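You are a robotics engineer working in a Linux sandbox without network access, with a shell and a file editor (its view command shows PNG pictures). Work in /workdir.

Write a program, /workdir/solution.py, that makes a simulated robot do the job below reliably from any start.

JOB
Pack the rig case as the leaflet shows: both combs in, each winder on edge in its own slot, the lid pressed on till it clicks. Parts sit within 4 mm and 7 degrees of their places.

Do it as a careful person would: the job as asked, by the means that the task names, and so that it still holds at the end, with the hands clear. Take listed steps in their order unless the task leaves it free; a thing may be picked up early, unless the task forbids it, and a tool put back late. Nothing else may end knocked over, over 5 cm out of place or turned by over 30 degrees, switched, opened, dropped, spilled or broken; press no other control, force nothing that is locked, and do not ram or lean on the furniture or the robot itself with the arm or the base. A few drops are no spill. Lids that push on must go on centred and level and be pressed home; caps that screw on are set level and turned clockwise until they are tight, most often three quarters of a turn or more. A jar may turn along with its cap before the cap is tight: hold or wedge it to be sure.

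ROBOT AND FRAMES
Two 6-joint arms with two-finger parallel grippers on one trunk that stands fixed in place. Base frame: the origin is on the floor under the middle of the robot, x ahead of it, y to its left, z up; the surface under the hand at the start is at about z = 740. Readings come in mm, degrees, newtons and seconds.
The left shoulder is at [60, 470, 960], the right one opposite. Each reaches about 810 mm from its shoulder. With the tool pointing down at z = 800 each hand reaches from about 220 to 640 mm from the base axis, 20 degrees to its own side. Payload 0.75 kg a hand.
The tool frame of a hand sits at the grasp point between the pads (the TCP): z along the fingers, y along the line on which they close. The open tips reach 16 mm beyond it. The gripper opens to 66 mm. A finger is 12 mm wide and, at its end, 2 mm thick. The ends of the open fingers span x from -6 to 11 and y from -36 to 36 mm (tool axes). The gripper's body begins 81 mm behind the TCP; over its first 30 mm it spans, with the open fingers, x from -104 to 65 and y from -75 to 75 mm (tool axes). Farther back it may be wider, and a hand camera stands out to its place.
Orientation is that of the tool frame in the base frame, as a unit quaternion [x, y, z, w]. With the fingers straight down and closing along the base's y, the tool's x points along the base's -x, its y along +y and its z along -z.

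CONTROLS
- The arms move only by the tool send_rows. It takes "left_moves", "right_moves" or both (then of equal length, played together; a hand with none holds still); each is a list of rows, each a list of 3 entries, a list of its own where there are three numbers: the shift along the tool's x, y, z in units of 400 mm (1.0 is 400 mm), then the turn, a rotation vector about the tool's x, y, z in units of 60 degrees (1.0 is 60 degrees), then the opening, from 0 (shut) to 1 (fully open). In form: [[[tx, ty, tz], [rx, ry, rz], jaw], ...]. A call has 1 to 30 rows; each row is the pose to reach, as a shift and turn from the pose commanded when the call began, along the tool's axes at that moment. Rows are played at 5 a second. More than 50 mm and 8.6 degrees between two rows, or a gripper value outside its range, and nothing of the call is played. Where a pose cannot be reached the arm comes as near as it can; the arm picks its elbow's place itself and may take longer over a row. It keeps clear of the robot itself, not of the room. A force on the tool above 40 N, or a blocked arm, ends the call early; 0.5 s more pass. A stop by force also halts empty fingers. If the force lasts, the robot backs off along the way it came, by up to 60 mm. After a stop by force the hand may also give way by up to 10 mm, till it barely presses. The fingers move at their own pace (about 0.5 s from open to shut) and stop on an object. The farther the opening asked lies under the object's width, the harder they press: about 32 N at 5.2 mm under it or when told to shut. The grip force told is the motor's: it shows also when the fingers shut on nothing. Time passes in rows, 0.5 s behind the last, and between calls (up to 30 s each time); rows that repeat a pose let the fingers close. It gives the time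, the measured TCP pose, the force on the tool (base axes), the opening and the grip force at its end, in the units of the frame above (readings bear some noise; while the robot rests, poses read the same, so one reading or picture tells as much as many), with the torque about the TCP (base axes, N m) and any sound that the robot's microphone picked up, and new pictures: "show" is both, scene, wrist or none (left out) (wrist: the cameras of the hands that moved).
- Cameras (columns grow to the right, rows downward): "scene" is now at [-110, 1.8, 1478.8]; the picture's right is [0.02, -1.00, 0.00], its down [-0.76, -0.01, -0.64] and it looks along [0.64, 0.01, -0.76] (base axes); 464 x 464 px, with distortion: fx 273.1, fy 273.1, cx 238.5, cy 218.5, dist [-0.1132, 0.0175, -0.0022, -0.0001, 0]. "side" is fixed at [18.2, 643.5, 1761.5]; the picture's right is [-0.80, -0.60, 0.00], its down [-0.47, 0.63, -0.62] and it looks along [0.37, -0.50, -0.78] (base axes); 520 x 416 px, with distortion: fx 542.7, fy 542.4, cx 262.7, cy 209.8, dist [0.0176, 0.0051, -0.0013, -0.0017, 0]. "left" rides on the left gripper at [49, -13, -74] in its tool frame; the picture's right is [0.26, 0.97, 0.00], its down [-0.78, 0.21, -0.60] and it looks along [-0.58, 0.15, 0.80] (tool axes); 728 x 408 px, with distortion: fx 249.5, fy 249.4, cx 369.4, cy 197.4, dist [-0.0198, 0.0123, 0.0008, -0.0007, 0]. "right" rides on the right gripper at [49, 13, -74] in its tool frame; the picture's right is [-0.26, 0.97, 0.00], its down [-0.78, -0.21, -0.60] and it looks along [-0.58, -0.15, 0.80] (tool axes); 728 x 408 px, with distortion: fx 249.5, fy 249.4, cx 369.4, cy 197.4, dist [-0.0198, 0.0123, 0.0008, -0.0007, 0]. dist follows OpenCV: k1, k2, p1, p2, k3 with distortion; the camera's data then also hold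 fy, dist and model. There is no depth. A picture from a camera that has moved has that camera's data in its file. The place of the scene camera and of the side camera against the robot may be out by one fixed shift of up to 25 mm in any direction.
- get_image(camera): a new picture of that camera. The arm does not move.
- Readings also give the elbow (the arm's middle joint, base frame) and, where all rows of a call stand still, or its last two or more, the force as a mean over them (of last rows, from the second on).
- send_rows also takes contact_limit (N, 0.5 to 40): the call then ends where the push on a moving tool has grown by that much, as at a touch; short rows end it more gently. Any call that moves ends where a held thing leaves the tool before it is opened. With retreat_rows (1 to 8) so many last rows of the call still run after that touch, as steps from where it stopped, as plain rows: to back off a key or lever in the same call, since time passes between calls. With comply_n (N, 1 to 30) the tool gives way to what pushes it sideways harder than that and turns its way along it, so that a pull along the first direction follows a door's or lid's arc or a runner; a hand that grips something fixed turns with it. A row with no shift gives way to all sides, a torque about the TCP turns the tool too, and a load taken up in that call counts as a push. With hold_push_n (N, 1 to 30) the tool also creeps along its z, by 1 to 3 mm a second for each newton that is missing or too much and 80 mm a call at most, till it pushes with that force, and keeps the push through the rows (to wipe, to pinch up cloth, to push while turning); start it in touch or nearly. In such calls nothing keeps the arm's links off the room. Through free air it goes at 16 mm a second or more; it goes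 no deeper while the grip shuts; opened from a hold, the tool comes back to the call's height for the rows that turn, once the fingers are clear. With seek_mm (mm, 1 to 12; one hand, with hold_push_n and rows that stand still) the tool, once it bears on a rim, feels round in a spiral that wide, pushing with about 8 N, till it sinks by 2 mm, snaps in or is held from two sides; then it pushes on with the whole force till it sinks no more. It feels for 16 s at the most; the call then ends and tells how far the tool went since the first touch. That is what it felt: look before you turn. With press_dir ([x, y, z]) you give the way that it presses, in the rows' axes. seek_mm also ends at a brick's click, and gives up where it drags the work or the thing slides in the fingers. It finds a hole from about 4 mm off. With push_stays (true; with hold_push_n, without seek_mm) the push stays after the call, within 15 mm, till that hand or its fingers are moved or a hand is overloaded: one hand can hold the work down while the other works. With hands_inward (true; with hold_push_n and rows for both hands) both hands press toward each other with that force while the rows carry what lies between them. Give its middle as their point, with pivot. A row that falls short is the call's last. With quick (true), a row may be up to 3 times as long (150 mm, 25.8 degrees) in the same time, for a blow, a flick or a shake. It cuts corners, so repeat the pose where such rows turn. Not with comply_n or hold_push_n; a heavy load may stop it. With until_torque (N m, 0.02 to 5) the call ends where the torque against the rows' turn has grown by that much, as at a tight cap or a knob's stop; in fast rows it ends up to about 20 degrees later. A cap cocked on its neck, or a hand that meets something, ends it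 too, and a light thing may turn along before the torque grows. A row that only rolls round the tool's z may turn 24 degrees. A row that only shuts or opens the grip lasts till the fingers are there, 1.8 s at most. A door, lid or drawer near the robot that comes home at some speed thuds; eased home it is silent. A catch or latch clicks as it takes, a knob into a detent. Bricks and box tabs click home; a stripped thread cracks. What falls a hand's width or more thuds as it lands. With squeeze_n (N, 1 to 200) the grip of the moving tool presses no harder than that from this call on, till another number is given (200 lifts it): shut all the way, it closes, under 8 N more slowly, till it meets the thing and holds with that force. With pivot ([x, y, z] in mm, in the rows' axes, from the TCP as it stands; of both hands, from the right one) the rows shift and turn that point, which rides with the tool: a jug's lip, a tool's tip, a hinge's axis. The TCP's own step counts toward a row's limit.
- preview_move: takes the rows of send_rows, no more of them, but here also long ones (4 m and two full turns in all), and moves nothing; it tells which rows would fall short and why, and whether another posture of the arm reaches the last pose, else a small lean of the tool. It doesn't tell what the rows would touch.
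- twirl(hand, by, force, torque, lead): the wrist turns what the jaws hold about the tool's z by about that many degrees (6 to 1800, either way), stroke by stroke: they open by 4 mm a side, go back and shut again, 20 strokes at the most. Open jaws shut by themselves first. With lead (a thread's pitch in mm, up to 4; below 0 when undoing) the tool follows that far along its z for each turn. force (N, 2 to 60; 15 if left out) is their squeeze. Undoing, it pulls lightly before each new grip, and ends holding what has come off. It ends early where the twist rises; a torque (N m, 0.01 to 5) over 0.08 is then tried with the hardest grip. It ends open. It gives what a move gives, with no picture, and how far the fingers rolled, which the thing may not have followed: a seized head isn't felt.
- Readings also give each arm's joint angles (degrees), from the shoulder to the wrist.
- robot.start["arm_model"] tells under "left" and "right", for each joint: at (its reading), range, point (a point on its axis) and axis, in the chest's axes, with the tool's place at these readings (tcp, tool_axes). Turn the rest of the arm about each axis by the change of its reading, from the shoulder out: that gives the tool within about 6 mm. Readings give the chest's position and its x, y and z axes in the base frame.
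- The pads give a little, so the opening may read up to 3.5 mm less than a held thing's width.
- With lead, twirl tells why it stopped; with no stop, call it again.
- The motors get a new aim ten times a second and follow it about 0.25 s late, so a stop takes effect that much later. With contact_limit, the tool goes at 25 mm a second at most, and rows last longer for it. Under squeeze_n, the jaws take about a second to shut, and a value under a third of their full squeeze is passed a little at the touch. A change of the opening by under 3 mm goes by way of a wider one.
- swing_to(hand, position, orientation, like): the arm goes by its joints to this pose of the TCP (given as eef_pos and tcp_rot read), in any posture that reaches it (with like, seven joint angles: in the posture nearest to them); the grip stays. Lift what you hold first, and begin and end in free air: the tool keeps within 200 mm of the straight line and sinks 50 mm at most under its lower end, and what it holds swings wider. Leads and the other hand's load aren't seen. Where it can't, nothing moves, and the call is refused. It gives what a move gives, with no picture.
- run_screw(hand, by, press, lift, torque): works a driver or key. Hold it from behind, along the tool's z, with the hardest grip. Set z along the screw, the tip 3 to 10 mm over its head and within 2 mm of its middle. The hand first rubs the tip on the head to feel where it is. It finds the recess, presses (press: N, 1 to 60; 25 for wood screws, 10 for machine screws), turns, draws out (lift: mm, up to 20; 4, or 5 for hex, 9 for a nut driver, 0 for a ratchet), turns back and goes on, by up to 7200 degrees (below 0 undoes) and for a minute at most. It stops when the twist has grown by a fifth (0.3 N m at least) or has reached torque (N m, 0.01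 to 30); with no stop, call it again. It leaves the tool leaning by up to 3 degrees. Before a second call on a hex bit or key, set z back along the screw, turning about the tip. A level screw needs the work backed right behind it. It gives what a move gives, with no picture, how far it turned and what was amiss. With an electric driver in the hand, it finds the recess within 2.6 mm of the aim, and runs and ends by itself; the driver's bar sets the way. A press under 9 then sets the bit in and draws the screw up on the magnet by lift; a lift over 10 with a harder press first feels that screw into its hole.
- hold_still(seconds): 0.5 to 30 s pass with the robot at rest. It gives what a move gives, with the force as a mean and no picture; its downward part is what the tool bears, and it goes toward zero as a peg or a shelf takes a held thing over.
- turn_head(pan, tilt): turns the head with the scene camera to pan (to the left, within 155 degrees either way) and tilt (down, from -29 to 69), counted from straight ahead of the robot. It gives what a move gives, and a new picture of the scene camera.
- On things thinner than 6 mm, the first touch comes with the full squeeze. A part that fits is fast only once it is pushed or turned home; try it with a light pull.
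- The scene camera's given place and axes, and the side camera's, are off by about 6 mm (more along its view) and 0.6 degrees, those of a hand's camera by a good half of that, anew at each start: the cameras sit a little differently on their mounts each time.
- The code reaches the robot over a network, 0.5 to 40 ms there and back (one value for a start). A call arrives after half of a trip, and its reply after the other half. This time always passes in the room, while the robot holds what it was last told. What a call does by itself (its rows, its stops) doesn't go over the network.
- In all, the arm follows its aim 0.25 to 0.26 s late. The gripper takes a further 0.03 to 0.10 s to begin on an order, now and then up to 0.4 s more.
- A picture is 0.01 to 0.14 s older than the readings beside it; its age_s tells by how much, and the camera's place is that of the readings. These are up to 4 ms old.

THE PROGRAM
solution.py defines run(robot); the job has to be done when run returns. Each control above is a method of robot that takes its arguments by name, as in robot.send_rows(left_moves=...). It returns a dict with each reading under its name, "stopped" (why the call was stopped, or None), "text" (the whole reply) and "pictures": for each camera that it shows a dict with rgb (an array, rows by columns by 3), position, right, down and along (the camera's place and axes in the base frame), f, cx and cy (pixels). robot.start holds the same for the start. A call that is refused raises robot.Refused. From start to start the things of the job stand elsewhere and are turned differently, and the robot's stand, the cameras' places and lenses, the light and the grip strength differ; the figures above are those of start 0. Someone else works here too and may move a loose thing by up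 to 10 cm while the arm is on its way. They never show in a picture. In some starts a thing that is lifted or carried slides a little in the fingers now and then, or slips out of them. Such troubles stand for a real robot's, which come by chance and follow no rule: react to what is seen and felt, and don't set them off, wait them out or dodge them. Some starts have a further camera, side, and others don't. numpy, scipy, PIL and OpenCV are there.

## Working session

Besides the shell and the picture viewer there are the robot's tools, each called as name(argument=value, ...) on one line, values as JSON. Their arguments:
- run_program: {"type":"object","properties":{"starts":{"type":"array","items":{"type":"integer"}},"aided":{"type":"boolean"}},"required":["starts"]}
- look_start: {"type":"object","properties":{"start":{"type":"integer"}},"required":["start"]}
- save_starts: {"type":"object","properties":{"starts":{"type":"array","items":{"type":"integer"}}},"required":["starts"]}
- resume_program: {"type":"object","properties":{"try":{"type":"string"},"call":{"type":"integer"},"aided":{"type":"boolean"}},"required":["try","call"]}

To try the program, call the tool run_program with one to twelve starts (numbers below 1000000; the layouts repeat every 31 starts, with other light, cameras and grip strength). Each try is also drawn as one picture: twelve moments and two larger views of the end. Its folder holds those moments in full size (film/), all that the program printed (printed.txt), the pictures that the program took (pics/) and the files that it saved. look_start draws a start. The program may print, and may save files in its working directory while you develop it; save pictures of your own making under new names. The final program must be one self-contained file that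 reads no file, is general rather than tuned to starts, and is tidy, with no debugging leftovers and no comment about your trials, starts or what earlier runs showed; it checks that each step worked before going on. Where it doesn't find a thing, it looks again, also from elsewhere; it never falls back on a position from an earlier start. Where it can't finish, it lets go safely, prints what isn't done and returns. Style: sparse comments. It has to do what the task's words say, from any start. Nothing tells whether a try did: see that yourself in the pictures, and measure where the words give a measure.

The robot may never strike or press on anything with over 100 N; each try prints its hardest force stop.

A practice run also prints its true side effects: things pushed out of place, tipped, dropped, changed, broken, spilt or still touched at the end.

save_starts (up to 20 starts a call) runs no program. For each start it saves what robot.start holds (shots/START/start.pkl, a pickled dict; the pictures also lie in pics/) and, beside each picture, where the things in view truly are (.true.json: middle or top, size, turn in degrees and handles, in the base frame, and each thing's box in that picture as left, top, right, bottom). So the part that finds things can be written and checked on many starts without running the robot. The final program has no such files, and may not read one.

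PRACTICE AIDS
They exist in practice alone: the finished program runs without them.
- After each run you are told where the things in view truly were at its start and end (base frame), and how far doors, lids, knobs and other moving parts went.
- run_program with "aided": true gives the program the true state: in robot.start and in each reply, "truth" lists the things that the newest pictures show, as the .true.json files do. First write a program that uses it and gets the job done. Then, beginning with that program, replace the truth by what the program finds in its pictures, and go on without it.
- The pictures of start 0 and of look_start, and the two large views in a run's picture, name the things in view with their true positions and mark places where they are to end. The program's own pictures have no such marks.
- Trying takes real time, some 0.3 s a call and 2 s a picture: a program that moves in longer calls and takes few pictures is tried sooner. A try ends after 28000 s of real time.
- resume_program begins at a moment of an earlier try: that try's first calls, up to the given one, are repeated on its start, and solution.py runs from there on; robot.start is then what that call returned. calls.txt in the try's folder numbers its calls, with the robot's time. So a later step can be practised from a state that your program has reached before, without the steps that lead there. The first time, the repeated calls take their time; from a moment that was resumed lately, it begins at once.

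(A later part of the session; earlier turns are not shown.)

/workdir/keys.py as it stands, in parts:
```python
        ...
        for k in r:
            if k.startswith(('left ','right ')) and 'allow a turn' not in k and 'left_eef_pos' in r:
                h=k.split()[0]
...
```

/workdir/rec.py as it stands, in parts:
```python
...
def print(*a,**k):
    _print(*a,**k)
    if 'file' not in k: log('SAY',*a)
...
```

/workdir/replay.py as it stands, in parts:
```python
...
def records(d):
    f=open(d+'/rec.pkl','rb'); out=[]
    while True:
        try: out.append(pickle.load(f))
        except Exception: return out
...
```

```bash
cd /workdir && cat src/i_pack.py src/j_run.py
```

```text
# ---------------------------------------------------------------- picking and placing

def approach(cell, thing, giver=None):
    """Brings a hand over the part and looks, until the part is seen to lie as planned."""
    for attempt in range(4):
        if thing.pose is None:
            raise Setback('not found')
        plan, before = plan_move(cell, thing, giver), thing.pose
        normal = (thing.pose @ turn(EX, 90 * plan.face))[:3, 2]
        plan.arm.jaw = 2 * girth(thing, plan.face)[0] + 30 if giver else WIDE
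        cell.transit(plan.arm, shifted(thing.pose @ plan.grasp, HOVER * normal))
        view = cell.look(plan.arm)
        flipped = [thing.pose @ turn(EX, 180)] * (thing.kind == 'comb' and plan.face % 2)
        if not cell.follow(view, thing, spread([4, 4, 2], [2.5, 2.5, 4]), flipped):
            thing.pose = thing.pose if giver else None
            raise Setback('not where it was')
        if not (attempt or giver) and strike_missing(cell, Chart(view), thing):
            take_stock(cell)
        elif max(apart(before, thing.pose)) < 6:
            return plan
    raise Setback('does not lie still')


def drag(cell, thing, plan):
    arm, tool, offset = plan.arm, thing.pose @ plan.grasp, gap(thing.pose, plan.goal)[:3]
    offset += 2 * unit(offset * [1, 1, 0])
    cell.set_jaw(arm, 0)
    cell.glide(arm, shifted(tool, 12 * EZ), pace=.2)
    cell.glide(arm, *(shifted(tool, way) for way in (-10 * EZ, offset - 10 * EZ, offset + 50 * EZ)), pace=.12)
    unmoved = [thing.pose @ turn(EX, roll) for roll in (-18, 0, 18)]
    thing.pose, arm.jaw = plan.goal, WIDE
    if not cell.follow(cell.look(arm), thing, spread([6, 6, 2], [3, 3, 6]), unmoved):
        thing.pose = None
        raise Setback('did not slide as meant')
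    note('dragged', thing, plan.goal)


def pick(cell, thing, plan, giver=None):
    """Takes the part from where it lies, or from the other hand."""
    arm, width, terrain = plan.arm, 2 * girth(thing, plan.face)[0], cell.terrain(thing)
    normal, tool = (thing.pose @ turn(EX, 90 * plan.face))[:3, 2], thing.pose @ plan.grasp
    openings = np.minimum(plan.span + np.array([16, 13, 10, 7]), WIDE)
    arm.jaw = min(openings, key=lambda opening: terrain.crowding(tool, opening) - opening / 4)
    cell.glide(arm, shifted(tool, 20 * normal), pace=.2)
    for step, height in enumerate((12, 4, 0, 0)):
        if step == 2 and not cell.follow(cell.look(arm), thing, spread(1.5, 2)):
            raise Setback('not seen between the fingers')
        pad = apply(arm.tool, PAD)
        miss = apply(thing.pose @ plan.grasp, PAD) + height * normal - pad
        if norm(miss) > 1.2:
            cell.nudge(arm, miss, pad)
    note('grasp', thing, arm.tool @ inv(plan.grasp))
    cell.set_jaw(arm, 0)
    if not width - 5 < arm.width < plan.span + 4:
        thing.pose = thing.pose if giver else None
        raise Setback('the fingers missed it')
    arm.load, arm.grip, arm.source = thing, inv(plan.held), giver.source if giver else thing.pose
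    if giver:
        giver.load = None
        cell.set_jaw(giver, giver.width + 12)
        cell.withdraw(giver, 55)
        cell.park(giver)
    else:
        cell.glide(arm, shifted(arm.tool, (52 - apply(thing.pose, thing.hull)[:, 2].min()) * EZ), pace=.3)
    askew = [arm.tool @ inv(nudged(plan.held, share * gap(plan.held, plan.grasp) * [0, 0, 0, 0, 1, 1]))
             for share in np.linspace(0, 1, int(apart(plan.held, plan.grasp)[1] / 7) + 1)[1:] if width > 20]
    cell.follow_load(arm, cell.look(arm), askew)
    note('held %s' % (gap(inv(arm.grip), plan.held)[3:] / DEG).round())


def observe(cell, arm, homing):
    """Corrects the load's pose and, on its way home, that of the case and of the comb that takes it."""
    view, base = cell.look(arm), arm.load.base
    if homing:
        cell.follow_case(view)
        if base is not cell.case:
            cell.follow(view, base, spread([.4, .4, .1], [.05, .05, .2]))
        cell.follow_load(arm, view)


def lower(cell, arm, goal, rims):
    """Brings the load over the pose goal() and feels it down past rims at these heights; tells if it got past."""
    thing, top, bottom = arm.load, max(rims, default=0), min(rims, default=0)
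    weights, play, near = ([1, .5], 1, 7) if thing.winder else ([1, 1], .3, 3)

    def miss():
        return apply(goal() @ inv(thing.pose), thing.foot) - thing.foot

    observe(cell, arm, rims)
    cell.glide(arm, shifted(goal(), (top + 14) * EZ) @ inv(arm.grip), pace=.2)
    note('aligned', thing, goal())
    observe(cell, arm, rims)
    held_up = wiggles = slides = 0
    for _ in range(45):
        height, yaw = -miss()[2], gap(thing.pose, goal())[5]
        blocked = held_up > 3 and arm.force[2] > 3 or held_up > 10
        note('p %.1f f %.1f w %d' % (held_up, arm.force[2], wiggles), thing, goal())
        if height < .8 or blocked and (wiggles == 3 or not rims or height < near):
            break
        if rims and abs(yaw) > play * DEG and (blocked or height > bottom):
            cell.roll(arm, .8 * yaw / arm.tool[2, 2])
        offset = miss()[:2]
        beside = norm(offset * weights) > .5
        if blocked and (slides == 3 or not beside):
            wiggles, slides, step = wiggles + 1, 0, 1 if arm.force[2] < 7 else -1
            cell.wiggle(arm, 1.5 + 1.5 * wiggles, step)
            observe(cell, arm, rims)
        elif blocked:
            slides, step = slides + 1, .5 if arm.force[2] < 7 else -1
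            cell.nudge(arm, np.r_[unit(offset) * np.clip(norm(offset), .8, 2.5), -step], thing.foot)
        else:
            wary = beside and any(0 < height - rim < 5 for rim in rims)
            step = 1.5 if wary else min(3.5 if height > bottom - 2 else 5, height + .5)
            gain = np.interp(norm(offset), (1, 4), (.55, .8))
            cell.nudge(arm, np.r_[np.clip(gain * offset, -3, 3), -step], thing.foot)
        held_up = max((1 if blocked else .85) * held_up + step - (height + miss()[2]), 0)
    past = not rims or -miss()[2] < bottom - 2.5
    for _ in range(2):
        if past and rims and thing.winder and abs(miss()[1]) > 1.2:
            cell.nudge(arm, .7 * miss() * EY, thing.foot)
            note('centred', thing, goal())
    return past


def place(cell, arm, goal, homing):
    """Sets the load down at a pose, lets go, and looks where it came to lie."""
    thing = arm.load
    base = thing.base if homing else cell.case
    seat = inv(base.pose) @ goal
    cell.transit(arm, shifted(goal, 50 * EZ) @ inv(arm.grip))
    for _ in range(2):
        if lower(cell, arm, lambda: base.pose @ seat, RIMS[thing.kind] if homing else ()):
            break
        cell.glide(arm, shifted(goal, 45 * EZ) @ inv(arm.grip))
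    else:
        raise Setback('does not go in')
    let_go(cell, arm)
    if not cell.follow(cell.look(arm), thing, spread([2, 2, 3], 3)):
        thing.pose = None
        raise Setback('not where it was set down')
    note('released', thing, goal)


def let_go(cell, arm):
    arm.load = None
    if not arm.jaw:
        cell.set_jaw(arm, arm.width + 10)
    cell.withdraw(arm)
    arm.jaw = WIDE


def pack(cell, thing):
    """Brings a part to its place, if need be by way of the other hand or the board; aside if its comb is not in."""
    for _ in range(6):
        plan = approach(cell, thing)
        if plan.purpose == 'drag':
            drag(cell, thing, plan)
            continue
        pick(cell, thing, plan)
        arm, tool = plan.arm, plan.goal @ inv(plan.arm.grip)
        cramped = arm.strain(tool) > 30 or cell.terrain().crowding(tool, arm.width + 6) > 18
        if cramped or apart(inv(arm.grip), plan.held)[1] > 14:
            plan = plan._replace(purpose='aside', goal=plan_aside(cell, arm))
        if plan.purpose == 'pass':
            cell.transit(arm, tool)
            cell.follow_load(arm, cell.look(arm))
            plan = approach(cell, thing, arm)
            pick(cell, thing, plan, arm)
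        place(cell, plan.arm, plan.goal, plan.purpose == 'home')
        if plan.purpose == 'home':
            break
        if not thing.base.packed:
            return
    if not (thing.check_seat() or audit(cell, [thing])):
        raise Setback('does not sit right')


def recover(cell):
    """Takes the hands clear of the work, setting down on the board what they hold."""
    for arm in sorted(set(cell.arms) - cell.parked, key=lambda arm: bool(arm.load)):
        arm.mishaps.append(arm.q)
        with contextlib.suppress(Setback):
            if arm.load:
                cell.withdraw(arm, 30)
                place(cell, arm, plan_aside(cell, arm), False)
                continue
        with contextlib.suppress(Setback):
            let_go(cell, arm)


def press_lid(cell):
    """Presses beside the handle with shut fingers until the lid clicks."""
    spot = cell.lid.pose[:3, 3] + [-22, 0, 0]
    _, arm, tool = plan_touch(cell, cell.terrain(), spot, -50 * EZ)
    cell.transit(arm, shifted(tool, 45 * EZ))
    cell.set_jaw(arm, 0)
    cell.glide(arm, shifted(tool, 14 * EZ), pace=.2)
    for _ in range(25):
        cell.shift(arm, np.outer([2, 4], -EZ))
        note('press %.1f %s' % (arm.force[2], np.round(apply(arm.tool, TIP) - spot, 1)))
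        if arm.force[2] > (20 if cell.clicked else 33):
            break
    cell.withdraw(arm, 55)
    if not cell.clicked:
        raise Setback('no click')


# ---------------------------------------------------------------- the job

TRIES = 8
SURVEY = [(0, 70), (-140, 110), (-110, 290), (100, 290), (120, 110)]


def calibrate(cell, arm):
    """Looks over this arm's half of the board until it is known where its hand truly is; gives the charts."""
    for distance in (250, 220, 290):
        with contextlib.suppress(Setback):
            views = [cell.inspect(np.array([x, y * arm.side, 0.]), distance, [arm]) for x, y in SURVEY]
            if all(view.located for view in views[-3:]) and arm.mount_share > .75:
                arm.calibrated = True
                return [Chart(view) for view in views if view.located]
        arm.forget()
    raise Setback(f'the {arm.name} hand cannot make out the board')


def give_seats(cell, order):
    for comb, (kind, y) in zip(cell.combs, BAY.items()):
        comb.base, comb.seat = cell.case, pose((0, y, CASE_FLOOR + comb.half[2]))
        for winder in cell.winders:
            if winder.kind == kind:
                x, z = (order[kind].index(winder.colour) - 2) * SLOT_PITCH, COMB_BASE - comb.half[2] + winder.half[2]
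                winder.base, winder.seat = comb, pose((x, 0, z)) @ turn(EZ, 90)
    cell.lid.base, cell.lid.seat = cell.case, pose((CASE_FLANGE + cell.lid.half[2]) * EZ) @ turn(EZ, 90)


def prepare(cell):
    for arm in cell.arms:
        cell.swing(arm, cell.PARK)
        cell.parked.add(arm)
    chart, stand = next(sight for sight in overviews(cell) if find_leaflet(cell, sight[0]))
    charts = [chart]
    for arm in cell.arms:
        arm.stand = stand
        charts += calibrate(cell, arm)
    give_seats(cell, read_leaflet(cell))
    take_stock(cell, charts)
    if all(comb.pose is not None for comb in cell.combs):
        cell.combs[0].pose, cell.combs[1].pose = sorted((comb.pose for comb in cell.combs), key=lambda T: -T[1, 3])
    for thing in cell.things:
        thing.check_seat()


def next_part(cell, tries):
    """The leaflet's order; within a step the far slots come first, as the hand leans over the near ones."""
    steps = ['comb', *BAY, 'lid']
    return min((thing for thing in cell.things if not thing.packed), default=cell.lid,
               key=lambda thing: (steps.index(thing.kind), tries[thing] // 3, -thing.seat[0, 3]))


def work(cell):
    tries, checked = collections.Counter(), False
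    while not (cell.clicked and cell.lid.packed):
        thing = next_part(cell, tries)
        tries[thing] += 1
        if tries[thing] > TRIES:
            raise Setback(f'gave up on the {thing.name}')
        try:
            if any(part.pose is None for part in cell.things):
                take_stock(cell)
            for winder in cell.winders:
                if thing.kind == 'comb' and winder.hinders(thing):
                    pack(cell, winder)
            if thing is cell.lid:
                checked = checked or audit(cell, cell.winders)
                if checked:
                    close_case(cell)
            elif not thing.packed and (tries[thing] == 1 or audit(cell, uppermost(cell))):
                checked = False
                pack(cell, thing)
        except Setback as trouble:
            print(f'{thing.name}: {trouble}')
            recover(cell)


def uppermost(cell):
    """The packed parts that carry no other."""
    packed = [thing for thing in cell.things if thing.packed]
    return [thing for thing in packed if all(other.base is not thing for other in packed)]


def close_case(cell):
    if not cell.lid.check_seat():
        cell.clicked = False
        pack(cell, cell.lid)
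    press_lid(cell)
    audit(cell, [cell.lid])


def run(robot):
    cell = Cell(robot)
    try:
        prepare(cell)
        work(cell)
    except Setback as trouble:
        left_out = ', '.join(thing.name for thing in cell.things if not thing.packed)
        print(f'Stopped: {trouble}. Not in place: {left_out or "nothing"}. The lid is not pressed home.')
    else:
        print('The case is packed and its lid has clicked.')
    for arm in cell.arms:
        with contextlib.suppress(Setback):
            cell.park(arm)
```

```bash
cd /workdir && cat lg.sh pic.py rec.py; ls runs | tail -26; for d in runs/025*; do echo == $d; cat $d/printed.txt | head -12; done
```

```text
#!/bin/bash
# lg.sh run from to
awk -F'[[ ]' -v a=$2 -v b=$3 '($2>=a&&$2<=b)' runs/$1/log.txt | grep -v "follow case" | sed 's/ winder//; s/moved \[[^]]*\]//; s/corr \[[^]]*\]//; s/ [0-9]*s\]/]/; s/  */ /g' | cut -c1-${4:-170}
# pic.py run calls : raw pictures
import sys
from replay import *
import numpy as np
d=glob.glob('runs/'+sys.argv[1])[0]; L=records(d); nums=sorted({int(os.path.basename(f).split('_')[0]) for f in glob.glob(d+'/pics/*.png')})
M=dict(zip([i for i,(n,k,r) in enumerate(L) if isinstance(r,dict) and r['pictures']],nums)); ims=[]
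for n in eval(sys.argv[2]):
    im=cv2.imread(glob.glob('%s/pics/%03d_*.png'%(d,M[n]))[0])
    im=np.ascontiguousarray(im[::-1,::-1]) if im.shape[1]==728 else cv2.resize(im[90:350],(728,408))
    im=(255*(im/255.)**.8).astype(np.uint8); cv2.putText(im,str(n),(5,20),0,.7,(0,255,0),2); ims.append(im)
while len(ims)>1 and len(ims)%2: ims.append(ims[0]*0)
cv2.imwrite('v/a.png',np.vstack([np.hstack(ims[i:i+2]) for i in range(0,len(ims),2)]))


import os, pickle, time, traceback
_F=[None]
def log(*a):
    if _F[0] is None: _F[0]=open(os.environ.get('LOGF','log.txt'),'w')
    with np.printoptions(precision=1,suppress=True,linewidth=200):
        print('[%d %.0fs]'%(Rec.n,Rec.t),*[round(float(x),2) if isinstance(x,(float,np.floating)) else ' '.join(str(x).split()).replace('[ ','[') for x in a],file=_F[0],flush=True)
class Rec:
    n=0;t=0;truth=[];all={};origin=None
    def __init__(s,robot):
        for h in ('left','right'):
            if h not in robot.start['pictures']: robot.start['pictures'][h]=robot.get_image(camera=h)['pictures'][h]
        s.r=robot;s.start=robot.start;s.Refused=robot.Refused;s.f=None if type(robot).__name__=='Replay' else open('rec.pkl','wb');s.put('start',{},s.start)
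    def put(s,name,kw,r):
        if isinstance(r,dict):
            Rec.t=r.get('t',Rec.t)
            if r.get('pictures'):
                Rec.truth=[t for t in r.get('truth',[]) if 'yaw' in t]
                for t in Rec.truth:
                    if t['name']=='case kit board' and Rec.origin is None: Rec.origin=np.array(t['centre'])+[25,0,2]
                    Rec.all[t['name']+(str(np.round(np.array(t['centre'])/20)) if 'comb' in t['name'] else '')]=t
            r={**r,'pictures':{c:{k:v for k,v in p.items() if k!='rgb'} for c,p in r.get('pictures',{}).items()}}
        if s.f: pickle.dump((name,kw,r),s.f);s.f.flush()
    def __getattr__(s,name):
        def call(**kw):
            Rec.n+=1
            try: r=getattr(s.r,name)(**kw)
            except s.Refused as e:
                s.put(name,kw,str(e)); log('REFUSED',name,e); raise
            s.put(name,kw,r)
            if r.get('stopped'): log('STOPPED',r['stopped'])
            for k in r:
                if not k.startswith(('left','right','chest','head')) and k not in ('stopped','text','t','truth','pictures','taken'): log('EXTRA',k,r[k])
            return r
        return call
def true_near(thing):
    c=[t for t in Rec.truth if thing.name in t['name']]
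    if not c or thing.pose is None or Rec.origin is None: return ''
    t=min(c,key=lambda t:norm(np.array(t['centre'])-Rec.origin-thing.pose[:3,3]))
    yaw=np.arctan2(thing.pose[1,0],thing.pose[0,0])/DEG-t['yaw']-90*(thing.kind=='comb')
    return 'est-true %s yaw %.1f tilt %.1f/%d'%(np.round(thing.pose[:3,3]+Rec.origin-t['centre'],1),(yaw+90)%180-90,np.arccos(np.clip(thing.pose[2,2],-1,1))/DEG,t['tilt'])
def tw(t): return np.r_[t[:3],t[3:]/DEG]
def note(tag,thing=None,goal=None): log('   ',tag,*(['off',tw(gap(goal,thing.pose))] if thing else []))
_print=print
def print(*a,**k):
    _print(*a,**k)
    if 'file' not in k: log('SAY',*a)
def _wrap(owner,name,after):
    f=getattr(owner,name) if not isinstance(owner,dict) else owner[name]
    def g(*a,**k):
        t=time.process_time(); r=f(*a,**k); _T[name]=_T.get(name,0)+time.process_time()-t; after(r,*a,**k); return r
    if isinstance(owner,dict): owner[name]=g
    else: setattr(owner,name,g)
_T={}
def _keep(r,v,*a,**k): v.last=r; v.fits=getattr(v,'fits',[])+[r]
_wrap(View,'locate',_keep); _wrap(View,'track',_keep)
def _look(v,cell,arm,**k): v.n=Rec.n; log('  look',arm.name,'' if v.located else 'UNLOCATED','' if arm.calibrated else 'mount %.2f'%arm.mount_share,'n',v.last.matched,'share',v.last.share,'corr',tw(gap(v.last.motion@v.last.pose,v.last.pose)),'w',arm.width); HOOK('look',v,cell,arm)
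_wrap(Cell,'look',_look)
def _follow(r,cell,v,thing,*a,**k): (thing.packed and norm(v.pose[:3,3]-thing.pose[:3,3])>150 and r) or log('    follow',thing.name,r,v.last.matched,v.last.share,'moved',tw(gap(inv(v.last.motion)@v.last.pose,v.last.pose)),true_near(thing)); HOOK('follow',v,cell,thing)
_wrap(Cell,'follow',_follow)
def _move(r,cell,arm,postures,*a,**k): norm(gap(arm.tool_at(postures[-1]),arm.tool)[:3])>7 and log('      move',arm.name,'err',tw(gap(arm.tool_at(postures[-1]),arm.tool)),'dq*10',(arm.q-postures[-1])/DEG*10,'q',np.round(arm.q/DEG))
_wrap(Cell,'move',_move)
def _plan(p,cell,thing,giver=None):
    U=turn(EX,-90*p.face)
    log('PLAN',thing.name,'at',thing.pose[:3,3],p.arm.name,p.purpose,'cost',p.cost,'face',p.face,'pad',apply(U@p.held,PAD),'pitch',np.arcsin((U@p.held)[2,0])/DEG,'skew',gap(U@p.held,U@p.grasp)[3:]/DEG,'goal',p.goal[:3,3],'lean',np.arccos(min(1,abs(p.goal[2,2])))/DEG)
_wrap(globals(),'plan_move',_plan)
def HOOK(*a): pass
cv2.setNumThreads(1)
_run=run
def run(robot):
    try: _run(Rec(robot))
    except Exception:
        log(traceback.format_exc()); print('CRASH',traceback.format_exc()[-300:])
    log('cpu',time.process_time(),{k:round(v,1) for k,v in _T.items()})
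022_start3102
023_start3102
024_start6201
024_start6202
024_start6203
024_start6206
024_start6212
024_start6218
024_start6220
024_start6223
024_start6224
024_start6226
024_start6227
024_start6228
025_start6200
025_start6204
025_start6205
025_start6207
025_start6208
025_start6209
025_start6210
025_start6211
025_start6213
025_start6214
025_start6215
025_start6216
== runs/025_start6200
The case is packed and its lid has clicked.
== runs/025_start6204
long green winder: the arm fell short
long green winder: not where it was
The case is packed and its lid has clicked.
== runs/025_start6205
The case is packed and its lid has clicked.
== runs/025_start6207
The case is packed and its lid has clicked.
== runs/025_start6208
The case is packed and its lid has clicked.
== runs/025_start6209
short blue winder: not seen between the fingers
short blue winder: not seen between the fingers
The case is packed and its lid has clicked.
== runs/025_start6210
long green winder: does not sit right
long orange winder: not seen between the fingers
The case is packed and its lid has clicked.
== runs/025_start6211
The case is packed and its lid has clicked.
== runs/025_start6213
The case is packed and its lid has clicked.
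== runs/025_start6214
long blue winder: not found
long blue winder: not found
long blue winder: not where it was
The case is packed and its lid has clicked.
== runs/025_start6215
lid: not seen between the fingers
lid: not where it was
The case is packed and its lid has clicked.
== runs/025_start6216
comb: not seen between the fingers
comb: not where it was
The case is packed and its lid has clicked.
```

```bash
cd /workdir && cat src/h_plan.py
```

```text
# ---------------------------------------------------------------- choosing a grasp

Plan = collections.namedtuple('Plan', 'cost arm face grasp span held purpose goal')
HOVER = 55.


def girth(thing, face):
    """Half the width between the fingers and half the height, for a grasp from that face."""
    return thing.handle[[2, 1] if face % 2 else [1, 2]]


def grasps(thing, face):
    """Tool poses in the part's frame that take it from that face, and their costs."""
    length, top = thing.handle[0], girth(thing, face)[1]
    offsets = [-39, -13, 13, 39] if thing.kind == 'comb' else [x for x in range(-48, 49, 12) if abs(x) < length - 12]
    tools, costs = [], []
    for flip, pitch, offset, shallow in itertools.product((0, 180), range(-48, 49, 8), offsets, (0, 4)):
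        lowest = (TIP - PAD)[2] * np.cos(pitch * DEG) + 5 * abs(np.sin(pitch * DEG))
        height = max(top - 7, lowest + 1.2 - top) + shallow
        if height - lowest < top - 6:
            tools.append(turn(EX, 90 * face) @ turn(EZ, flip) @ pose((offset, 0, height)) @ DOWN
                         @ turn(EY, pitch) @ pose(-PAD))
            wanted = .55 * length * np.sign(pitch + .1) * (face % 2)
            costs.append(((pitch - 20) / 24) ** 2 + ((offset - wanted) / (18 if thing.winder else 12)) ** 2 + shallow)
    return np.array(tools), np.array(costs)


def pick_costs(arm, thing, T, face, tools, terrain):
    """For each grasp the cheapest way to make it, askew if the arm is too short for a square one."""
    width, top = girth(thing, face)
    U = turn(EX, 90 * face)
    pads = np.tile(np.eye(4), (len(tools), 1, 1))
    pads[:, :3, 3] = tools[:, :3] @ np.r_[PAD, 1]
    best, made, spans = np.full(len(tools), np.inf), tools.copy(), np.zeros(len(tools))
    resting = terrain.depth(apply(T, thing.hull), 4) + 3
    skews = [(((roll * width / 10) ** 2 / min(top, 12) + (yaw / 7) ** 2), roll, yaw)
             for roll in range(-30, 31, 5) for yaw in range(-48, 49, 8) if width * abs(np.sin(roll * DEG)) < .35 * top]
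    for penalty, roll, yaw in sorted(skews):
        lift = (width + 5) * abs(np.sin(roll * DEG)) * (top < 10)
        span = (2 * width + 10 * abs(np.sin(yaw * DEG))) / np.cos(yaw * DEG)
        local = pads @ U @ pose(lift * EZ) @ turn(EZ, yaw) @ turn(EX, roll) @ inv(U) @ np.linalg.inv(pads) @ tools
        world = T @ local
        cost = penalty + np.maximum(arm.strain(world), arm.strain(shifted(world, HOVER * EZ)) / 2)
        hopeful = np.flatnonzero(cost < best)
        swung = apply(world[hopeful] @ np.linalg.inv(tools[hopeful]), thing.hull)
        cost[hopeful] += terrain.crowding(world[hopeful], span + 10) + (terrain.depth(swung, 4) - resting).clip(0) / 2
        better = cost < best
        best[better], made[better], spans[better] = cost[better], local[better], span
    return best, made, spans


def goal_costs(arm, thing, face, tools, goals, penalties, terrain=None):
    """For each grasp the cheapest of the part's goal poses, and its cost."""
    world = goals[:, None] @ tools
    cost = penalties[:, None] + np.maximum(arm.strain(world), arm.strain(shifted(world, HOVER * EZ)) / 2)
    cost[world[..., 2, 2] > -.4] = np.inf
    if terrain:
        cost[np.isfinite(cost)] += terrain.crowding(world[np.isfinite(cost)], 2 * girth(thing, face)[0] + 6)
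    return cost.min(0), goals[cost.argmin(0)]


def homes(thing):
    """The part's packed poses with their costs; a winder may go into its slot leaning a little."""
    foot, scale = -thing.half[2] * EZ * .5, 3 if thing.winder else .8
    options = [(like, (lean / scale) ** 2) for lean in range(-12, 13, 2)
               for like in thing.likes(thing.home @ about(foot, turn(EX, lean)))]
    return tuple(np.array(column) for column in zip(*options))


def free_spots(thing, face, terrain, otherwise):
    """Poses with that face up on empty parts of the board; if there is none, the pose `otherwise`."""
    stance = turn(EZ, 90) @ turn(EX, -90 * face)
    hull = apply(stance, thing.hull)
    places = lattice((-145, -330), (95, 330), (15, 30)) @ np.eye(2, 3) - hull[:, 2].min() * EZ
    free = terrain.height(places[:, None] + hull, 20).max(1) < 1
    free &= terrain.height(places[:, None] + 1.2 * hull.clip(-70, 70)).min(1) > -1
    return np.array([pose(place) @ turn(EZ, yaw) @ stance for place in places[free] for yaw in (0, 180)] or [otherwise])


def plan_move(cell, thing, giver=None):
    """The best next move for a part: home, or first onto the board, into the other hand, or along the table."""
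    terrain, plans = cell.terrain(thing), []
    face = thing.face(EZ - EY * giver.side if giver else EZ)
    upright = face % 2 == 0 if thing.winder else face == 0
    tools, base = grasps(thing, face)
    spots = free_spots(thing, face, terrain, giver.source if giver else thing.pose)
    onward = norm(spots[:, :3, 3] - thing.pose[:3, 3]) / 300 + (5 if upright or giver else 15)
    homeward = upright and thing.base.packed
    homing = {arm: goal_costs(arm, thing, face, tools, *homes(thing), terrain) for arm in cell.arms if homeward}
    if homeward:
        onward += np.min([(arm.strain(spots[:, None] @ tools) + base + homing[arm][0]).min(1) for arm in homing], 0)
    for arm in cell.arms:
        if arm is giver:
            continue
        cost, made, spans = pick_costs(arm, thing, thing.pose, face, tools, terrain)
        if giver:
            hand = np.vstack([finger_points(2 * girth(thing, face)[0] + 16), HOUSING_POINTS])
            room = hand_distance(apply(inv(giver.tool) @ thing.pose @ made, hand), giver.width + 10)
            cost += (10 - room).clip(0) ** 2
        routes = {'aside': goal_costs(arm, thing, face, tools, spots, onward)}
        if homeward:
            routes['home'] = homing[arm]
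        elif not (upright or giver):
            routes['pass'] = pass_costs(arm, thing, face, tools, terrain)
        for purpose, (ending, goals) in routes.items():
            k = np.argmin(base + cost + ending)
            plans.append(Plan(base[k] + cost[k] + ending[k], arm, face, made[k], spans[k], tools[k], purpose, goals[k]))
    if not giver and girth(thing, face)[1] < 10 and cheapest(plans).cost > 20:
        plans += drag_plans(cell, thing, face, terrain)
    best = cheapest(plans)
    if best.cost > 150:
        raise Setback('no grasp in reach')
    return best


def pass_costs(arm, thing, face, tools, terrain):
    """As goal_costs, for holding the part out between the arms with its next face and a free end toward the other."""
    place = pose((*apply(arm.stand, 390 * EX)[:2], 85)) @ turn(EX, -45 * arm.side)
    goals = np.array([place @ turn(EZ, yaw) @ turn(EX, -90 * face) for yaw in (0, 180)])
    bottom_offered = (goals[:, 2, 2] < 0) * (2 if thing.winder or face == 2 else 40)
    cost, goals = goal_costs(arm, thing, face, tools, goals, bottom_offered, terrain)
    covered = apply(tools, PAD - np.outer([15, 70], EZ))[..., 0]
    free_end = thing.half[0] + np.maximum(covered.min(1), -covered.max(1))
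    return cost + (48 - free_end).clip(0) ** 2 / 2, goals


def drag_plans(cell, thing, face, terrain):
    """Ways to slide a flat part under a fingertip to where it can be grasped."""
    (tools, base), top = grasps(thing, face), girth(thing, face)[1]
    level = turn(EZ, heading(thing.pose[:3, 0])) @ turn(EX, -90 * face)
    core = thing.hull * (1 - [8, 1, 4] / thing.half)
    lying, along = apply(thing.pose, core), thing.pose[:3, 0]
    xs = np.unique(np.clip(thing.pose[0, 3] + np.array([-25, -12, -6, 0, 6, 12, 20, 35]), TABLE_EDGE + 12, 205))
    for x, dy in itertools.product(xs, (0, -40, 40, -100, 100, -170, 170, -250, 250)):
        goal = shifted(level, (x, thing.pose[1, 3] + dy, 0))
        ground = terrain.height(apply(goal, core))
        goal[2, 3] = ground.max() + top
        offset = gap(thing.pose, goal)[:3]
        swept = lying + np.linspace(0, offset * [1, 1, 0], 30)[:, None]
        free = terrain.depth(swept, 0).max() < terrain.depth(lying, 0) + 1 and abs(goal[1, 3]) < 410 - thing.half[0]
        if free and np.ptp(ground) < 1 and norm(offset[:2]) > 3 * max(1, -offset[2]):
            cost = min((pick_costs(arm, thing, goal, face, tools, terrain)[0] + base).min() for arm in cell.arms)
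            ahead, downhill = np.clip(offset @ along / 300, -.35, .35), -5 * along[2]
            spot = thing.pose[:3, 3] + along * thing.half[0] * np.clip(ahead + downhill, -.55, .55) + top * EZ
            effort, arm, tool = plan_touch(cell, terrain, spot, -10 * EZ, offset - 10 * EZ)
            grasp = inv(thing.pose) @ tool
            cost += 8 - min(12 * abs(downhill), 9) + norm(offset) / 50 + effort / 2
            yield Plan(cost, arm, face, grasp, 0, grasp, 'drag', goal)


def plan_aside(cell, arm):
    """A free place on the board for what the hand holds."""
    thing, terrain = arm.load, cell.terrain()
    face = thing.face(-arm.tool[:3, 2])
    spots = free_spots(thing, face, terrain, arm.source)
    way = norm(spots[:, :3, 3] - thing.pose[:3, 3]) / 100 - 2 * spots[:, :3, 0] @ thing.pose[:3, 0]
    cost = way + arm.strain(spots @ inv(arm.grip))
    if not np.isfinite(cost).any():
        raise Setback('no free place in reach')
    return spots[cost.argmin()]


def plan_touch(cell, terrain, spot, *ways):
    """The cost, the arm and the pose of its shut fingers on a point, from where they can push these ways."""
    options = []
    for arm in cell.arms:
        tools = arm.leanings(spot) @ DOWN @ pose(-TIP)
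        tools[:, :3, 3] += tools[:, :3, 0] * np.clip(30 * tools[:, 2, :1], -5, 5)
        cost = sum(arm.strain(shifted(tools, way)) for way in (HOVER * EZ, *ways)) + 8 * (1 + tools[:, 2, 2])
        cost += terrain.crowding(shifted(tools, 2 * EZ), 0) + 4 * abs(tools[:, 2, 1]) + .5 * (arm in cell.parked)
        options.append((cost.min(), arm, tools[cost.argmin()]))
    return cheapest(options)
```

```bash
cd /workdir && for s in 6204 6209 6210 6214 6215 6216; do echo == $s; grep -n "SAY\|STOPPED" runs/025_start$s/log.txt | cut -c1-140; done
```

```text
== 6204
102:[114 190s] SAY long green winder: the arm fell short
105:[119 199s] STOPPED stopped in row 6 (left hand): the force on the tool passed its limit at 40 N (the readings are from after the stop); 
142:[138 240s] SAY long green winder: not where it was
1121:[622 983s] SAY The case is packed and its lid has clicked.
== 6209
493:[499 757s] SAY short blue winder: not seen between the fingers
526:[521 803s] SAY short blue winder: not seen between the fingers
644:[612 954s] SAY The case is packed and its lid has clicked.
== 6210
227:[244 359s] SAY long green winder: does not sit right
296:[316 469s] SAY long orange winder: not seen between the fingers
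729:[731 1066s] SAY The case is packed and its lid has clicked.
== 6214
227:[248 414s] SAY long blue winder: not found
256:[281 482s] SAY long blue winder: not found
269:[297 520s] SAY long blue winder: not where it was
631:[637 1022s] SAY The case is packed and its lid has clicked.
== 6215
501:[486 705s] SAY lid: not seen between the fingers
505:[490 716s] SAY lid: not where it was
544:[532 777s] SAY The case is packed and its lid has clicked.
== 6216
63:[64 116s] SAY comb: not seen between the fingers
71:[72 135s] SAY comb: not where it was
564:[589 901s] SAY The case is packed and its lid has clicked.
```

```bash
cd /workdir && ./lg.sh 025_start6204 106 142; echo; ./lg.sh 025_start6209 488 530
```

```text
[109] look left n 428 share 0.92 w 24.8
[109] follow long green True 191 0.97 
[110] grasp off [0. -0. -0.1 1.1 0.7 0.4]
[113] look left n 602 share 0.88 w 8.8
[113] follow long green True 73 0.8 
[113] held [0. 19. 0.]
[114] SAY long green: the arm fell short
[115] move left err [-7.6 -6.1 0.9 -0.1 2.4 3.7] dq*10 [-1.9 1.1 5.6 -26.1 4.4 -27.3] q [-31. 6. 122. -25. 73. -4.]
[118] look left n 282 share 0.84 w 8.8
[119] STOPPED stopped in row 6 (left hand): the force on the tool passed its limit at 40 N (the readings are from after the stop); the commanded pose is now the measured 
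[119] EXTRA stops so far 1, the hardest at 40 N
[119] EXTRA stopped in row 6 (left hand) the force on the tool passed its limit at 40 N (the readings are from after the stop); the commanded pose is now the measured one
[120] EXTRA stops so far 1, the hardest at 40 N
[121] EXTRA stops so far 1, the hardest at 40 N
[122] EXTRA stops so far 1, the hardest at 40 N
[123] EXTRA stops so far 1, the hardest at 40 N
[124] EXTRA stops so far 1, the hardest at 40 N
[124] look left n 472 share 0.76 w 66.1
[125] EXTRA stops so far 1, the hardest at 40 N
[126] EXTRA stops so far 1, the hardest at 40 N
[127] EXTRA stops so far 1, the hardest at 40 N
[127] look right n 452 share 0.74 w 65.8
[127] follow comb True 269 0.93 
[128] EXTRA stops so far 1, the hardest at 40 N
[128] move right err [-0.1 -1.4 -9.3 -0.7 0.8 0.1] dq*10 [-1.7 9.2 -3.4 9.1 1.2 -9.9] q [53. 47. 68. -40. 35. -52.]
[129] EXTRA stops so far 1, the hardest at 40 N
[129] look right n 392 share 0.75 w 65.8
[129] follow comb False 0 0.0 
[129] confirm comb 217 0.89
[130] EXTRA stops so far 1, the hardest at 40 N
[131] EXTRA stops so far 1, the hardest at 40 N
[131] look right n 427 share 0.69 w 65.8
[132] EXTRA stops so far 1, the hardest at 40 N
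[133] EXTRA stops so far 1, the hardest at 40 N
[133] look right n 431 share 0.77 w 65.8
[133] follow comb True 278 0.93 
[134] EXTRA stops so far 1, the hardest at 40 N
[135] EXTRA stops so far 1, the hardest at 40 N
[136] EXTRA stops so far 1, the hardest at 40 N
[136] look left n 182 share 0.59 w 66.1
[136] PLAN long green at [-131.2 149.7 57.9] left home cost 12.79 face 0 pad [-36. 0. 8.] pitch 40.0 skew [0. 0. 0.] goal [51.3 44.2 22.1] lean 6.03
[137] EXTRA stops so far 1, the hardest at 40 N
[138] EXTRA stops so far 1, the hardest at 40 N
[138] look left n 590 share 0.88 w 66.1
[138] follow long green False 40 0.33 
[138] SAY long green: not where it was
[139] EXTRA stops so far 1, the hardest at 40 N
[140] EXTRA stops so far 1, the hardest at 40 N
[141] EXTRA stops so far 1, the hardest at 40 N
[142] EXTRA stops so far 1, the hardest at 40 N

[488] look left n 174 share 0.58 w 9.0
[488] p 0.0 f 2.9 w 0 off [-1.2 0.5 10.9 0.1 0.1 -0. ]
[489] p 3.0 f 3.8 w 0 off [-0.7 0.1 10.4 -0.1 0. -0. ]
[492] look left n 384 share 0.69 w 66.0
[492] follow short blue True 74 0.76 
[492] released off [-2.1 1. 9.2 -0.4 -0.5 -0.3]
[492] PLAN short blue at [-117.1 61. 24.2] right home cost 0.03 face 0 pad [0. 0. 8.] pitch 16.0 skew [0. 0. 0.] goal [-52.1 -68.3 22. ] lean 0.1
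[495] look right n 386 share 0.85 w 66.0
[495] follow short blue True 68 0.86 
[499] look right n 218 share 0.88 w 25.2
[499] follow short blue False 55 0.46 
[499] SAY short blue: not seen between the fingers
[502] look right n 369 share 0.84 w 66.0
[502] confirm long red 101 0.67
[502] confirm long yellow 79 0.57
[502] confirm short orange 60 0.65
[502] confirm short green 90 0.82
[505] look left n 402 share 0.69 w 66.0
[505] follow comb False 15 0.94 
[505] confirm long orange 64 0.59
[505] confirm long yellow 84 0.63
[505] confirm long green 66 0.81
[505] confirm long blue 93 0.80
[505] confirm short red 33 0.89
[505] confirm short orange 32 0.82
[505] confirm short yellow 25 0.69
[507] look left n 488 share 0.8 w 66.0
[507] confirm long red 114 0.78
[507] confirm long yellow 97 0.74
[509] look left n 607 share 0.91 w 66.0
[509] follow comb False 0 0.0 
[509] confirm long orange 134 0.81
[512] look right n 401 share 0.88 w 66.0
[512] follow comb False 0 0.0 
[512] confirm short yellow 79 0.66
[514] look right n 364 share 0.87 w 66.0
[514] follow comb True 40 0.67 
[514] confirm short yellow 89 0.79
[514] PLAN short blue at [-115.9 58.8 23.7] right home cost 0.3 face 0 pad [0. 0. 8.] pitch 32.0 skew [0. 0. 0.] goal [-51.7 -67.8 22. ] lean 0.1
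[517] look right n 434 share 0.87 w 66.0
[517] follow short blue True 67 0.87 
[521] look right n 209 share 0.96 w 25.3
[521] follow short blue False 57 0.47 
[521] SAY short blue: not seen between the fingers
[524] look right n 438 share 0.77 w 65.3
[524] confirm long red 132 0.85
[524] confirm long orange 38 0.54
[524] confirm long yellow 99 0.58
[524] confirm long blue 78 0.74
[524] confirm short red 77 0.88
[524] confirm short orange 64 0.67
[524] confirm short green 92 0.78
[526] look right n 451 share 0.87 w 65.3
[526] confirm long orange 133 0.80
[526] confirm long green 115 0.69
[526] confirm short yellow 64 0.64
[529] look left n 409 share 0.75 w 66.0
[529] follow comb False 71 0.46 
[529] confirm long yellow 112 0.67
[529] confirm short orange 58 0.79
```

```bash
cd /workdir && export OMP_NUM_THREADS=1 && ./lg.sh 025_start6204 98 106; python3 pic.py 025_start6204 "(109,113,118,124)"; python3 - <<'E'
from replay import *
L=records('runs/025_start6204')
for i in range(110,124):
    n,k,r=L[i]
    print(i,n,len(k.get('left_moves',[])),r['t'],r['left_eef_pos'],r['left_joint angles'],r['left_ft_force'],r['left_grip_width'],r['text'][:130].replace('\n',' | '))
E
```

```text
[98] p 0.9 f 3.8 w 0 off [-0.3 -0.3 3.4 1. -0.5 -0. ]
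[99] p 1.4 f 3.9 w 0 off [-0.3 -0.3 0.2 1. -0.5 -0. ]
[102] look right n 419 share 0.81 w 65.8
[102] follow comb True 314 0.99 
[102] released off [-0.6 -0.1 -0.5 1. 0. -0.2]
[102] PLAN long green at [-173.1 310.5 14.7] left home cost 13.1 face 0 pad [-36. 0. 8.] pitch 40.0 skew [0. 0. 0.] goal [50.7 44. 22. ] lean 6.07
[105] look left n 744 share 0.88 w 66.1
[105] follow long green True 113 0.93 
110 send_rows 2 182.5 [362.1, 264.7, 779.2] [51.5, 35.3, 0.0, 106.2, -36.9, 64.9, -33.6] [-5.8, 9.7, 4.0] 24.8 t: 182.5 | left_eef_pos: [362.1, 264.7, 779.2] | left_tcp_rot: [0.769, 0.548, 0.279, -0.175] | left_ft_force: [-5.8, 9.7, 4.0] | left_ft_t
111 send_rows 1 183.4 [361.9, 264.2, 779.1] [51.6, 35.5, 0.0, 105.9, -36.9, 65.3, -33.6] [-5.7, 8.5, 4.4] 8.8 t: 183.4 | left_eef_pos: [361.9, 264.2, 779.1] | left_tcp_rot: [0.769, 0.547, 0.28, -0.176] | left_ft_force: [-5.7, 8.5, 4.4] | left_mean 
112 send_rows 6 185.2 [361.7, 262.0, 831.8] [51.7, 28.1, 0.0, 105.8, -35.0, 70.9, -38.5] [0.2, 0.2, -7.3] 8.8 t: 185.2 | left_eef_pos: [361.7, 262.0, 831.8] | left_tcp_rot: [0.771, 0.546, 0.278, -0.173] | left_ft_force: [0.2, 0.2, -7.3] | left_ft_t
113 send_rows 1 185.9 [361.7, 261.8, 832.1] [51.8, 28.0, 0.0, 105.8, -35.0, 70.9, -38.5] [0.9, 0.2, -7.6] 8.8 t: 185.9 | left_eef_pos: [361.7, 261.8, 832.1] | left_tcp_rot: [0.77, 0.547, 0.278, -0.173] | left_ft_force: [0.9, 0.2, -7.6] | left_mean 
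114 send_rows 17 190.2 [253.2, 260.3, 868.4] [32.1, 9.6, 0.0, 122.5, 24.0, 67.6, 0.6] [14.4, 4.1, 6.1] 12.6 t: 190.2 | left_eef_pos: [253.2, 260.3, 868.4] | left_tcp_rot: [0.154, 0.958, -0.122, -0.21] | left_ft_force: [14.4, 4.1, 6.1] | left_ft_t
115 send_rows 5 191.7 [248.0, 262.2, 898.8] [30.9, 5.7, 0.0, 121.6, 25.4, 73.5, 4.4] [-0.8, -0.7, -7.5] 8.8 t: 191.7 | left_eef_pos: [248.0, 262.2, 898.8] | left_tcp_rot: [0.123, 0.957, -0.133, -0.227] | left_ft_force: [-0.8, -0.7, -7.5] | left_f
116 swing_to 0 192.5 [249.9, 261.8, 908.3] [30.9, 3.6, 0.0, 121.6, 25.1, 73.5, 4.6] [10.1, -4.7, -2.0] 8.8 t: 192.5 | left_eef_pos: [249.9, 261.8, 908.3] | left_tcp_rot: [0.126, 0.96, -0.138, -0.211] | left_ft_force: [10.1, -4.7, -2.0] | left_ft
117 send_rows 18 196.7 [422.0, 195.2, 835.4] [15.5, 32.0, 0.0, 115.2, 86.8, 57.4, 39.0] [-9.6, 2.6, 4.9] 8.8 t: 196.7 | left_eef_pos: [422.0, 195.2, 835.4] | left_tcp_rot: [0.62, -0.596, 0.362, 0.36] | left_ft_force: [-9.6, 2.6, 4.9] | left_ft_tor
118 send_rows 1 197.4 [422.4, 195.2, 835.4] [15.5, 32.0, 0.0, 115.2, 86.9, 57.4, 39.0] [-8.7, 1.7, 5.8] 8.8 t: 197.4 | left_eef_pos: [422.4, 195.2, 835.4] | left_tcp_rot: [0.62, -0.595, 0.362, 0.36] | left_ft_force: [-8.7, 1.7, 5.8] | left_mean f
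119 send_rows 6 199.2 [433.3, 195.5, 828.5] [15.2, 33.7, 0.0, 114.2, 89.3, 56.8, 35.5] [5.4, -2.4, 2.6] 8.8 t: 199.2 | left_eef_pos: [433.3, 195.5, 828.5] | left_tcp_rot: [0.617, -0.596, 0.379, 0.348] | left_ft_force: [5.4, -2.4, 2.6] | left_ft_t
120 send_rows 1 200.4 [432.7, 195.8, 828.5] [15.2, 33.7, 0.0, 114.2, 89.1, 56.9, 35.7] [0.5, -0.8, 2.1] 18.9 t: 200.4 | left_eef_pos: [432.7, 195.8, 828.5] | left_tcp_rot: [0.616, -0.596, 0.378, 0.349] | left_ft_force: [0.5, -0.8, 2.1] | left_mean
121 send_rows 6 202.2 [429.6, 196.2, 881.1] [15.3, 25.1, 0.0, 115.5, 84.7, 57.1, 44.0] [9.1, -2.1, -6.6] 18.9 t: 202.2 | left_eef_pos: [429.6, 196.2, 881.1] | left_tcp_rot: [0.616, -0.596, 0.38, 0.348] | left_ft_force: [9.1, -2.1, -6.6] | left_ft_t
122 swing_to 0 203.0 [430.0, 195.4, 892.0] [15.3, 23.7, 0.0, 115.5, 84.4, 57.4, 44.1] [5.0, -1.7, -6.0] 18.9 t: 203.0 | left_eef_pos: [430.0, 195.4, 892.0] | left_tcp_rot: [0.608, -0.6, 0.389, 0.344] | left_ft_force: [5.0, -1.7, -6.0] | left_ft_to
123 send_rows 15 206.6 [533.2, 100.6, 834.4] [31.6, 41.2, 0.0, 78.6, 35.0, 35.6, 25.0] [-12.6, 7.5, 2.4] 66.1 t: 206.6 | left_eef_pos: [533.2, 100.6, 834.4] | left_tcp_rot: [-0.148, 0.942, -0.293, 0.074] | left_ft_force: [-12.6, 7.5, 2.4] | left_ft
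```

View /workdir/v/a.png

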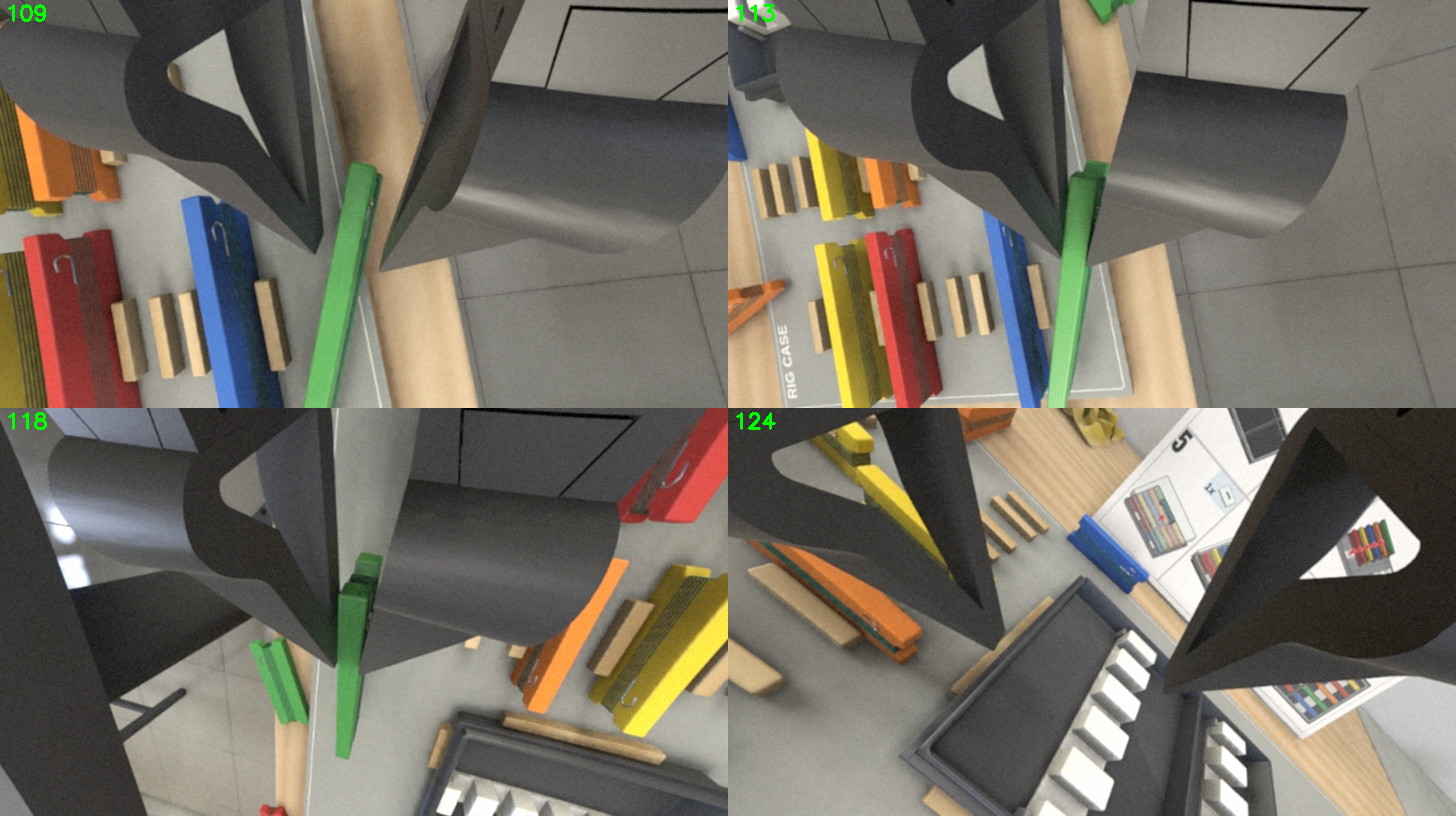

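```bash
cd /workdir && export OMP_NUM_THREADS=1 && ./lg.sh 025_start6210 222 246 | grep -v "look\|confirm"; ./lg.sh 025_start6210 308 316;  ./lg.sh 025_start6215 478 490;  ./lg.sh 025_start6216 56 72; python3 pic.py 025_start6209 "(499,521)"; cp v/a.png v/a1.png;  python3 pic.py 025_start6210 "(312,316)"; python3 -c "
import cv2,numpy as np
cv2.imwrite('v/a.png',np.vstack([cv2.imread('v/a1.png'),cv2.imread('v/a.png')]))"
```

```text
[223] grasp off [-0.5 0.6 1.2 -0.5 -0.4 0.2]
[226] follow long green True 120 0.98 
[226] held [-0. -1. -0.]
[229] aligned off [-0.1 -0.7 13.9 -0.1 0.1 -0.2]
[230] p 0.0 f 3.8 w 0 off [0.1 -0.7 13.7 -0.1 0.1 -0.1]
[231] p 1.0 f 3.9 w 0 off [1. -0.8 11.1 -0.2 -0.1 0. ]
[232] p 0.8 f 4.6 w 0 off [0.8 -0.8 7.6 -0.2 -0.1 -0.1]
[233] p 0.2 f 5.1 w 0 off [0.2 0.2 3.7 -0. 0.1 -0.1]
[234] p 0.1 f 4.8 w 0 off [0.5 0.6 0.1 -0. 0.1 -0.1]
[237] follow long green True 123 0.98 
[237] released off [1.1 0.2 -0.2 -0.9 1.2 0.4]
[242] follow comb True 311 0.94 
[244] follow comb False 0 0.0 
[244] follow long green False 14 0.88 
[244] SAY long green: does not sit right
[308] look left n 580 share 0.94 w 65.8
[308] follow long green True 101 0.84 
[308] released off [2.5 -1.1 1.6 0.9 1.7 1.4]
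[310] look left n 467 share 0.88 w 65.8
[310] follow comb False 0 0.0 
[310] confirm long green 146 0.97
[310] PLAN long orange at [148.2 176.1 4.9] left home cost 8.78 face 0 pad [24. 0. 8.] pitch 40.0 skew [-5. -0.3 8. ] goal [25.8 45.1 21.9] lean 4.06
[312] look left n 467 share 0.88 w 65.8
[312] follow long orange True 65 0.56 
[316] look left n 381 share 0.94 w 26.4
[316] follow long orange False 68 0.47 
[316] SAY long orange: not seen between the fingers
[478] look right n 451 share 0.73 w 65.8
[478] confirm long red 147 0.85
[478] confirm long orange 61 0.87
[478] confirm long yellow 142 0.88
[478] confirm long green 47 0.96
[478] confirm long blue 93 0.93
[478] confirm short red 72 0.94
[478] confirm short orange 81 0.92
[478] confirm short yellow 65 0.98
[478] confirm short green 94 0.84
[480] look right n 206 share 0.59 w 65.8
[480] follow comb False 6 0.6 
[480] confirm short blue 100 0.90
[480] PLAN lid at [-25.1 -255.4 24.9] right home cost 0.03 face 0 pad [0. 0. 16.2] pitch 16.0 skew [0. 0. 0.] goal [0. 0. 43.1] lean 0.01
[482] look right n 368 share 0.93 w 65.8
[482] follow lid True 500 0.79 
[486] look right n 312 share 0.95 w 27.8
[486] follow lid False 199 0.29 
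[486] SAY lid: not seen between the fingers
[487] PLAN lid at [-24.9 -255.5 24.5] right home cost 0.04 face 0 pad [0. 0. 16.2] pitch 16.0 skew [0. 0. 0.] goal [0. 0. 43.1] lean 0.01
[490] look right n 354 share 0.84 w 65.8
[490] follow lid False 46 0.07 
[490] SAY lid: not where it was
[58] look right n 466 share 0.84 w 65.9
[58] follow comb True 296 0.98 
[58] released off [0.6 0.5 -0. 0.6 0. -0.2]
[58] PLAN comb at [-159.3 -52.3 8.7] right home cost 1.2 face 0 pad [-13. 0. 1.5] pitch 16.0 skew [0. 0. 0.] goal [0.2 -68.9 12.5] lean 0.01
[60] look right n 535 share 0.86 w 65.9
[60] follow comb True 216 0.99 
[64] look right n 355 share 0.88 w 45.8
[64] follow comb False 85 0.41 
[64] SAY comb: not seen between the fingers
[67] look right n 410 share 0.72 w 65.9
[69] look right n 409 share 0.84 w 65.9
[69] follow comb True 324 0.79 
[69] confirm comb 322 0.78
[69] PLAN comb at [-159.2 -52.2 8.2] right home cost 1.2 face 0 pad [13. -0. 1.5] pitch 16.0 skew [0. 0. 0.] goal [0.3 -68.9 12.5] lean 0.0
[72] look right n 288 share 0.83 w 65.9
[72] follow comb False 62 0.22 
[72] SAY comb: not where it was
```

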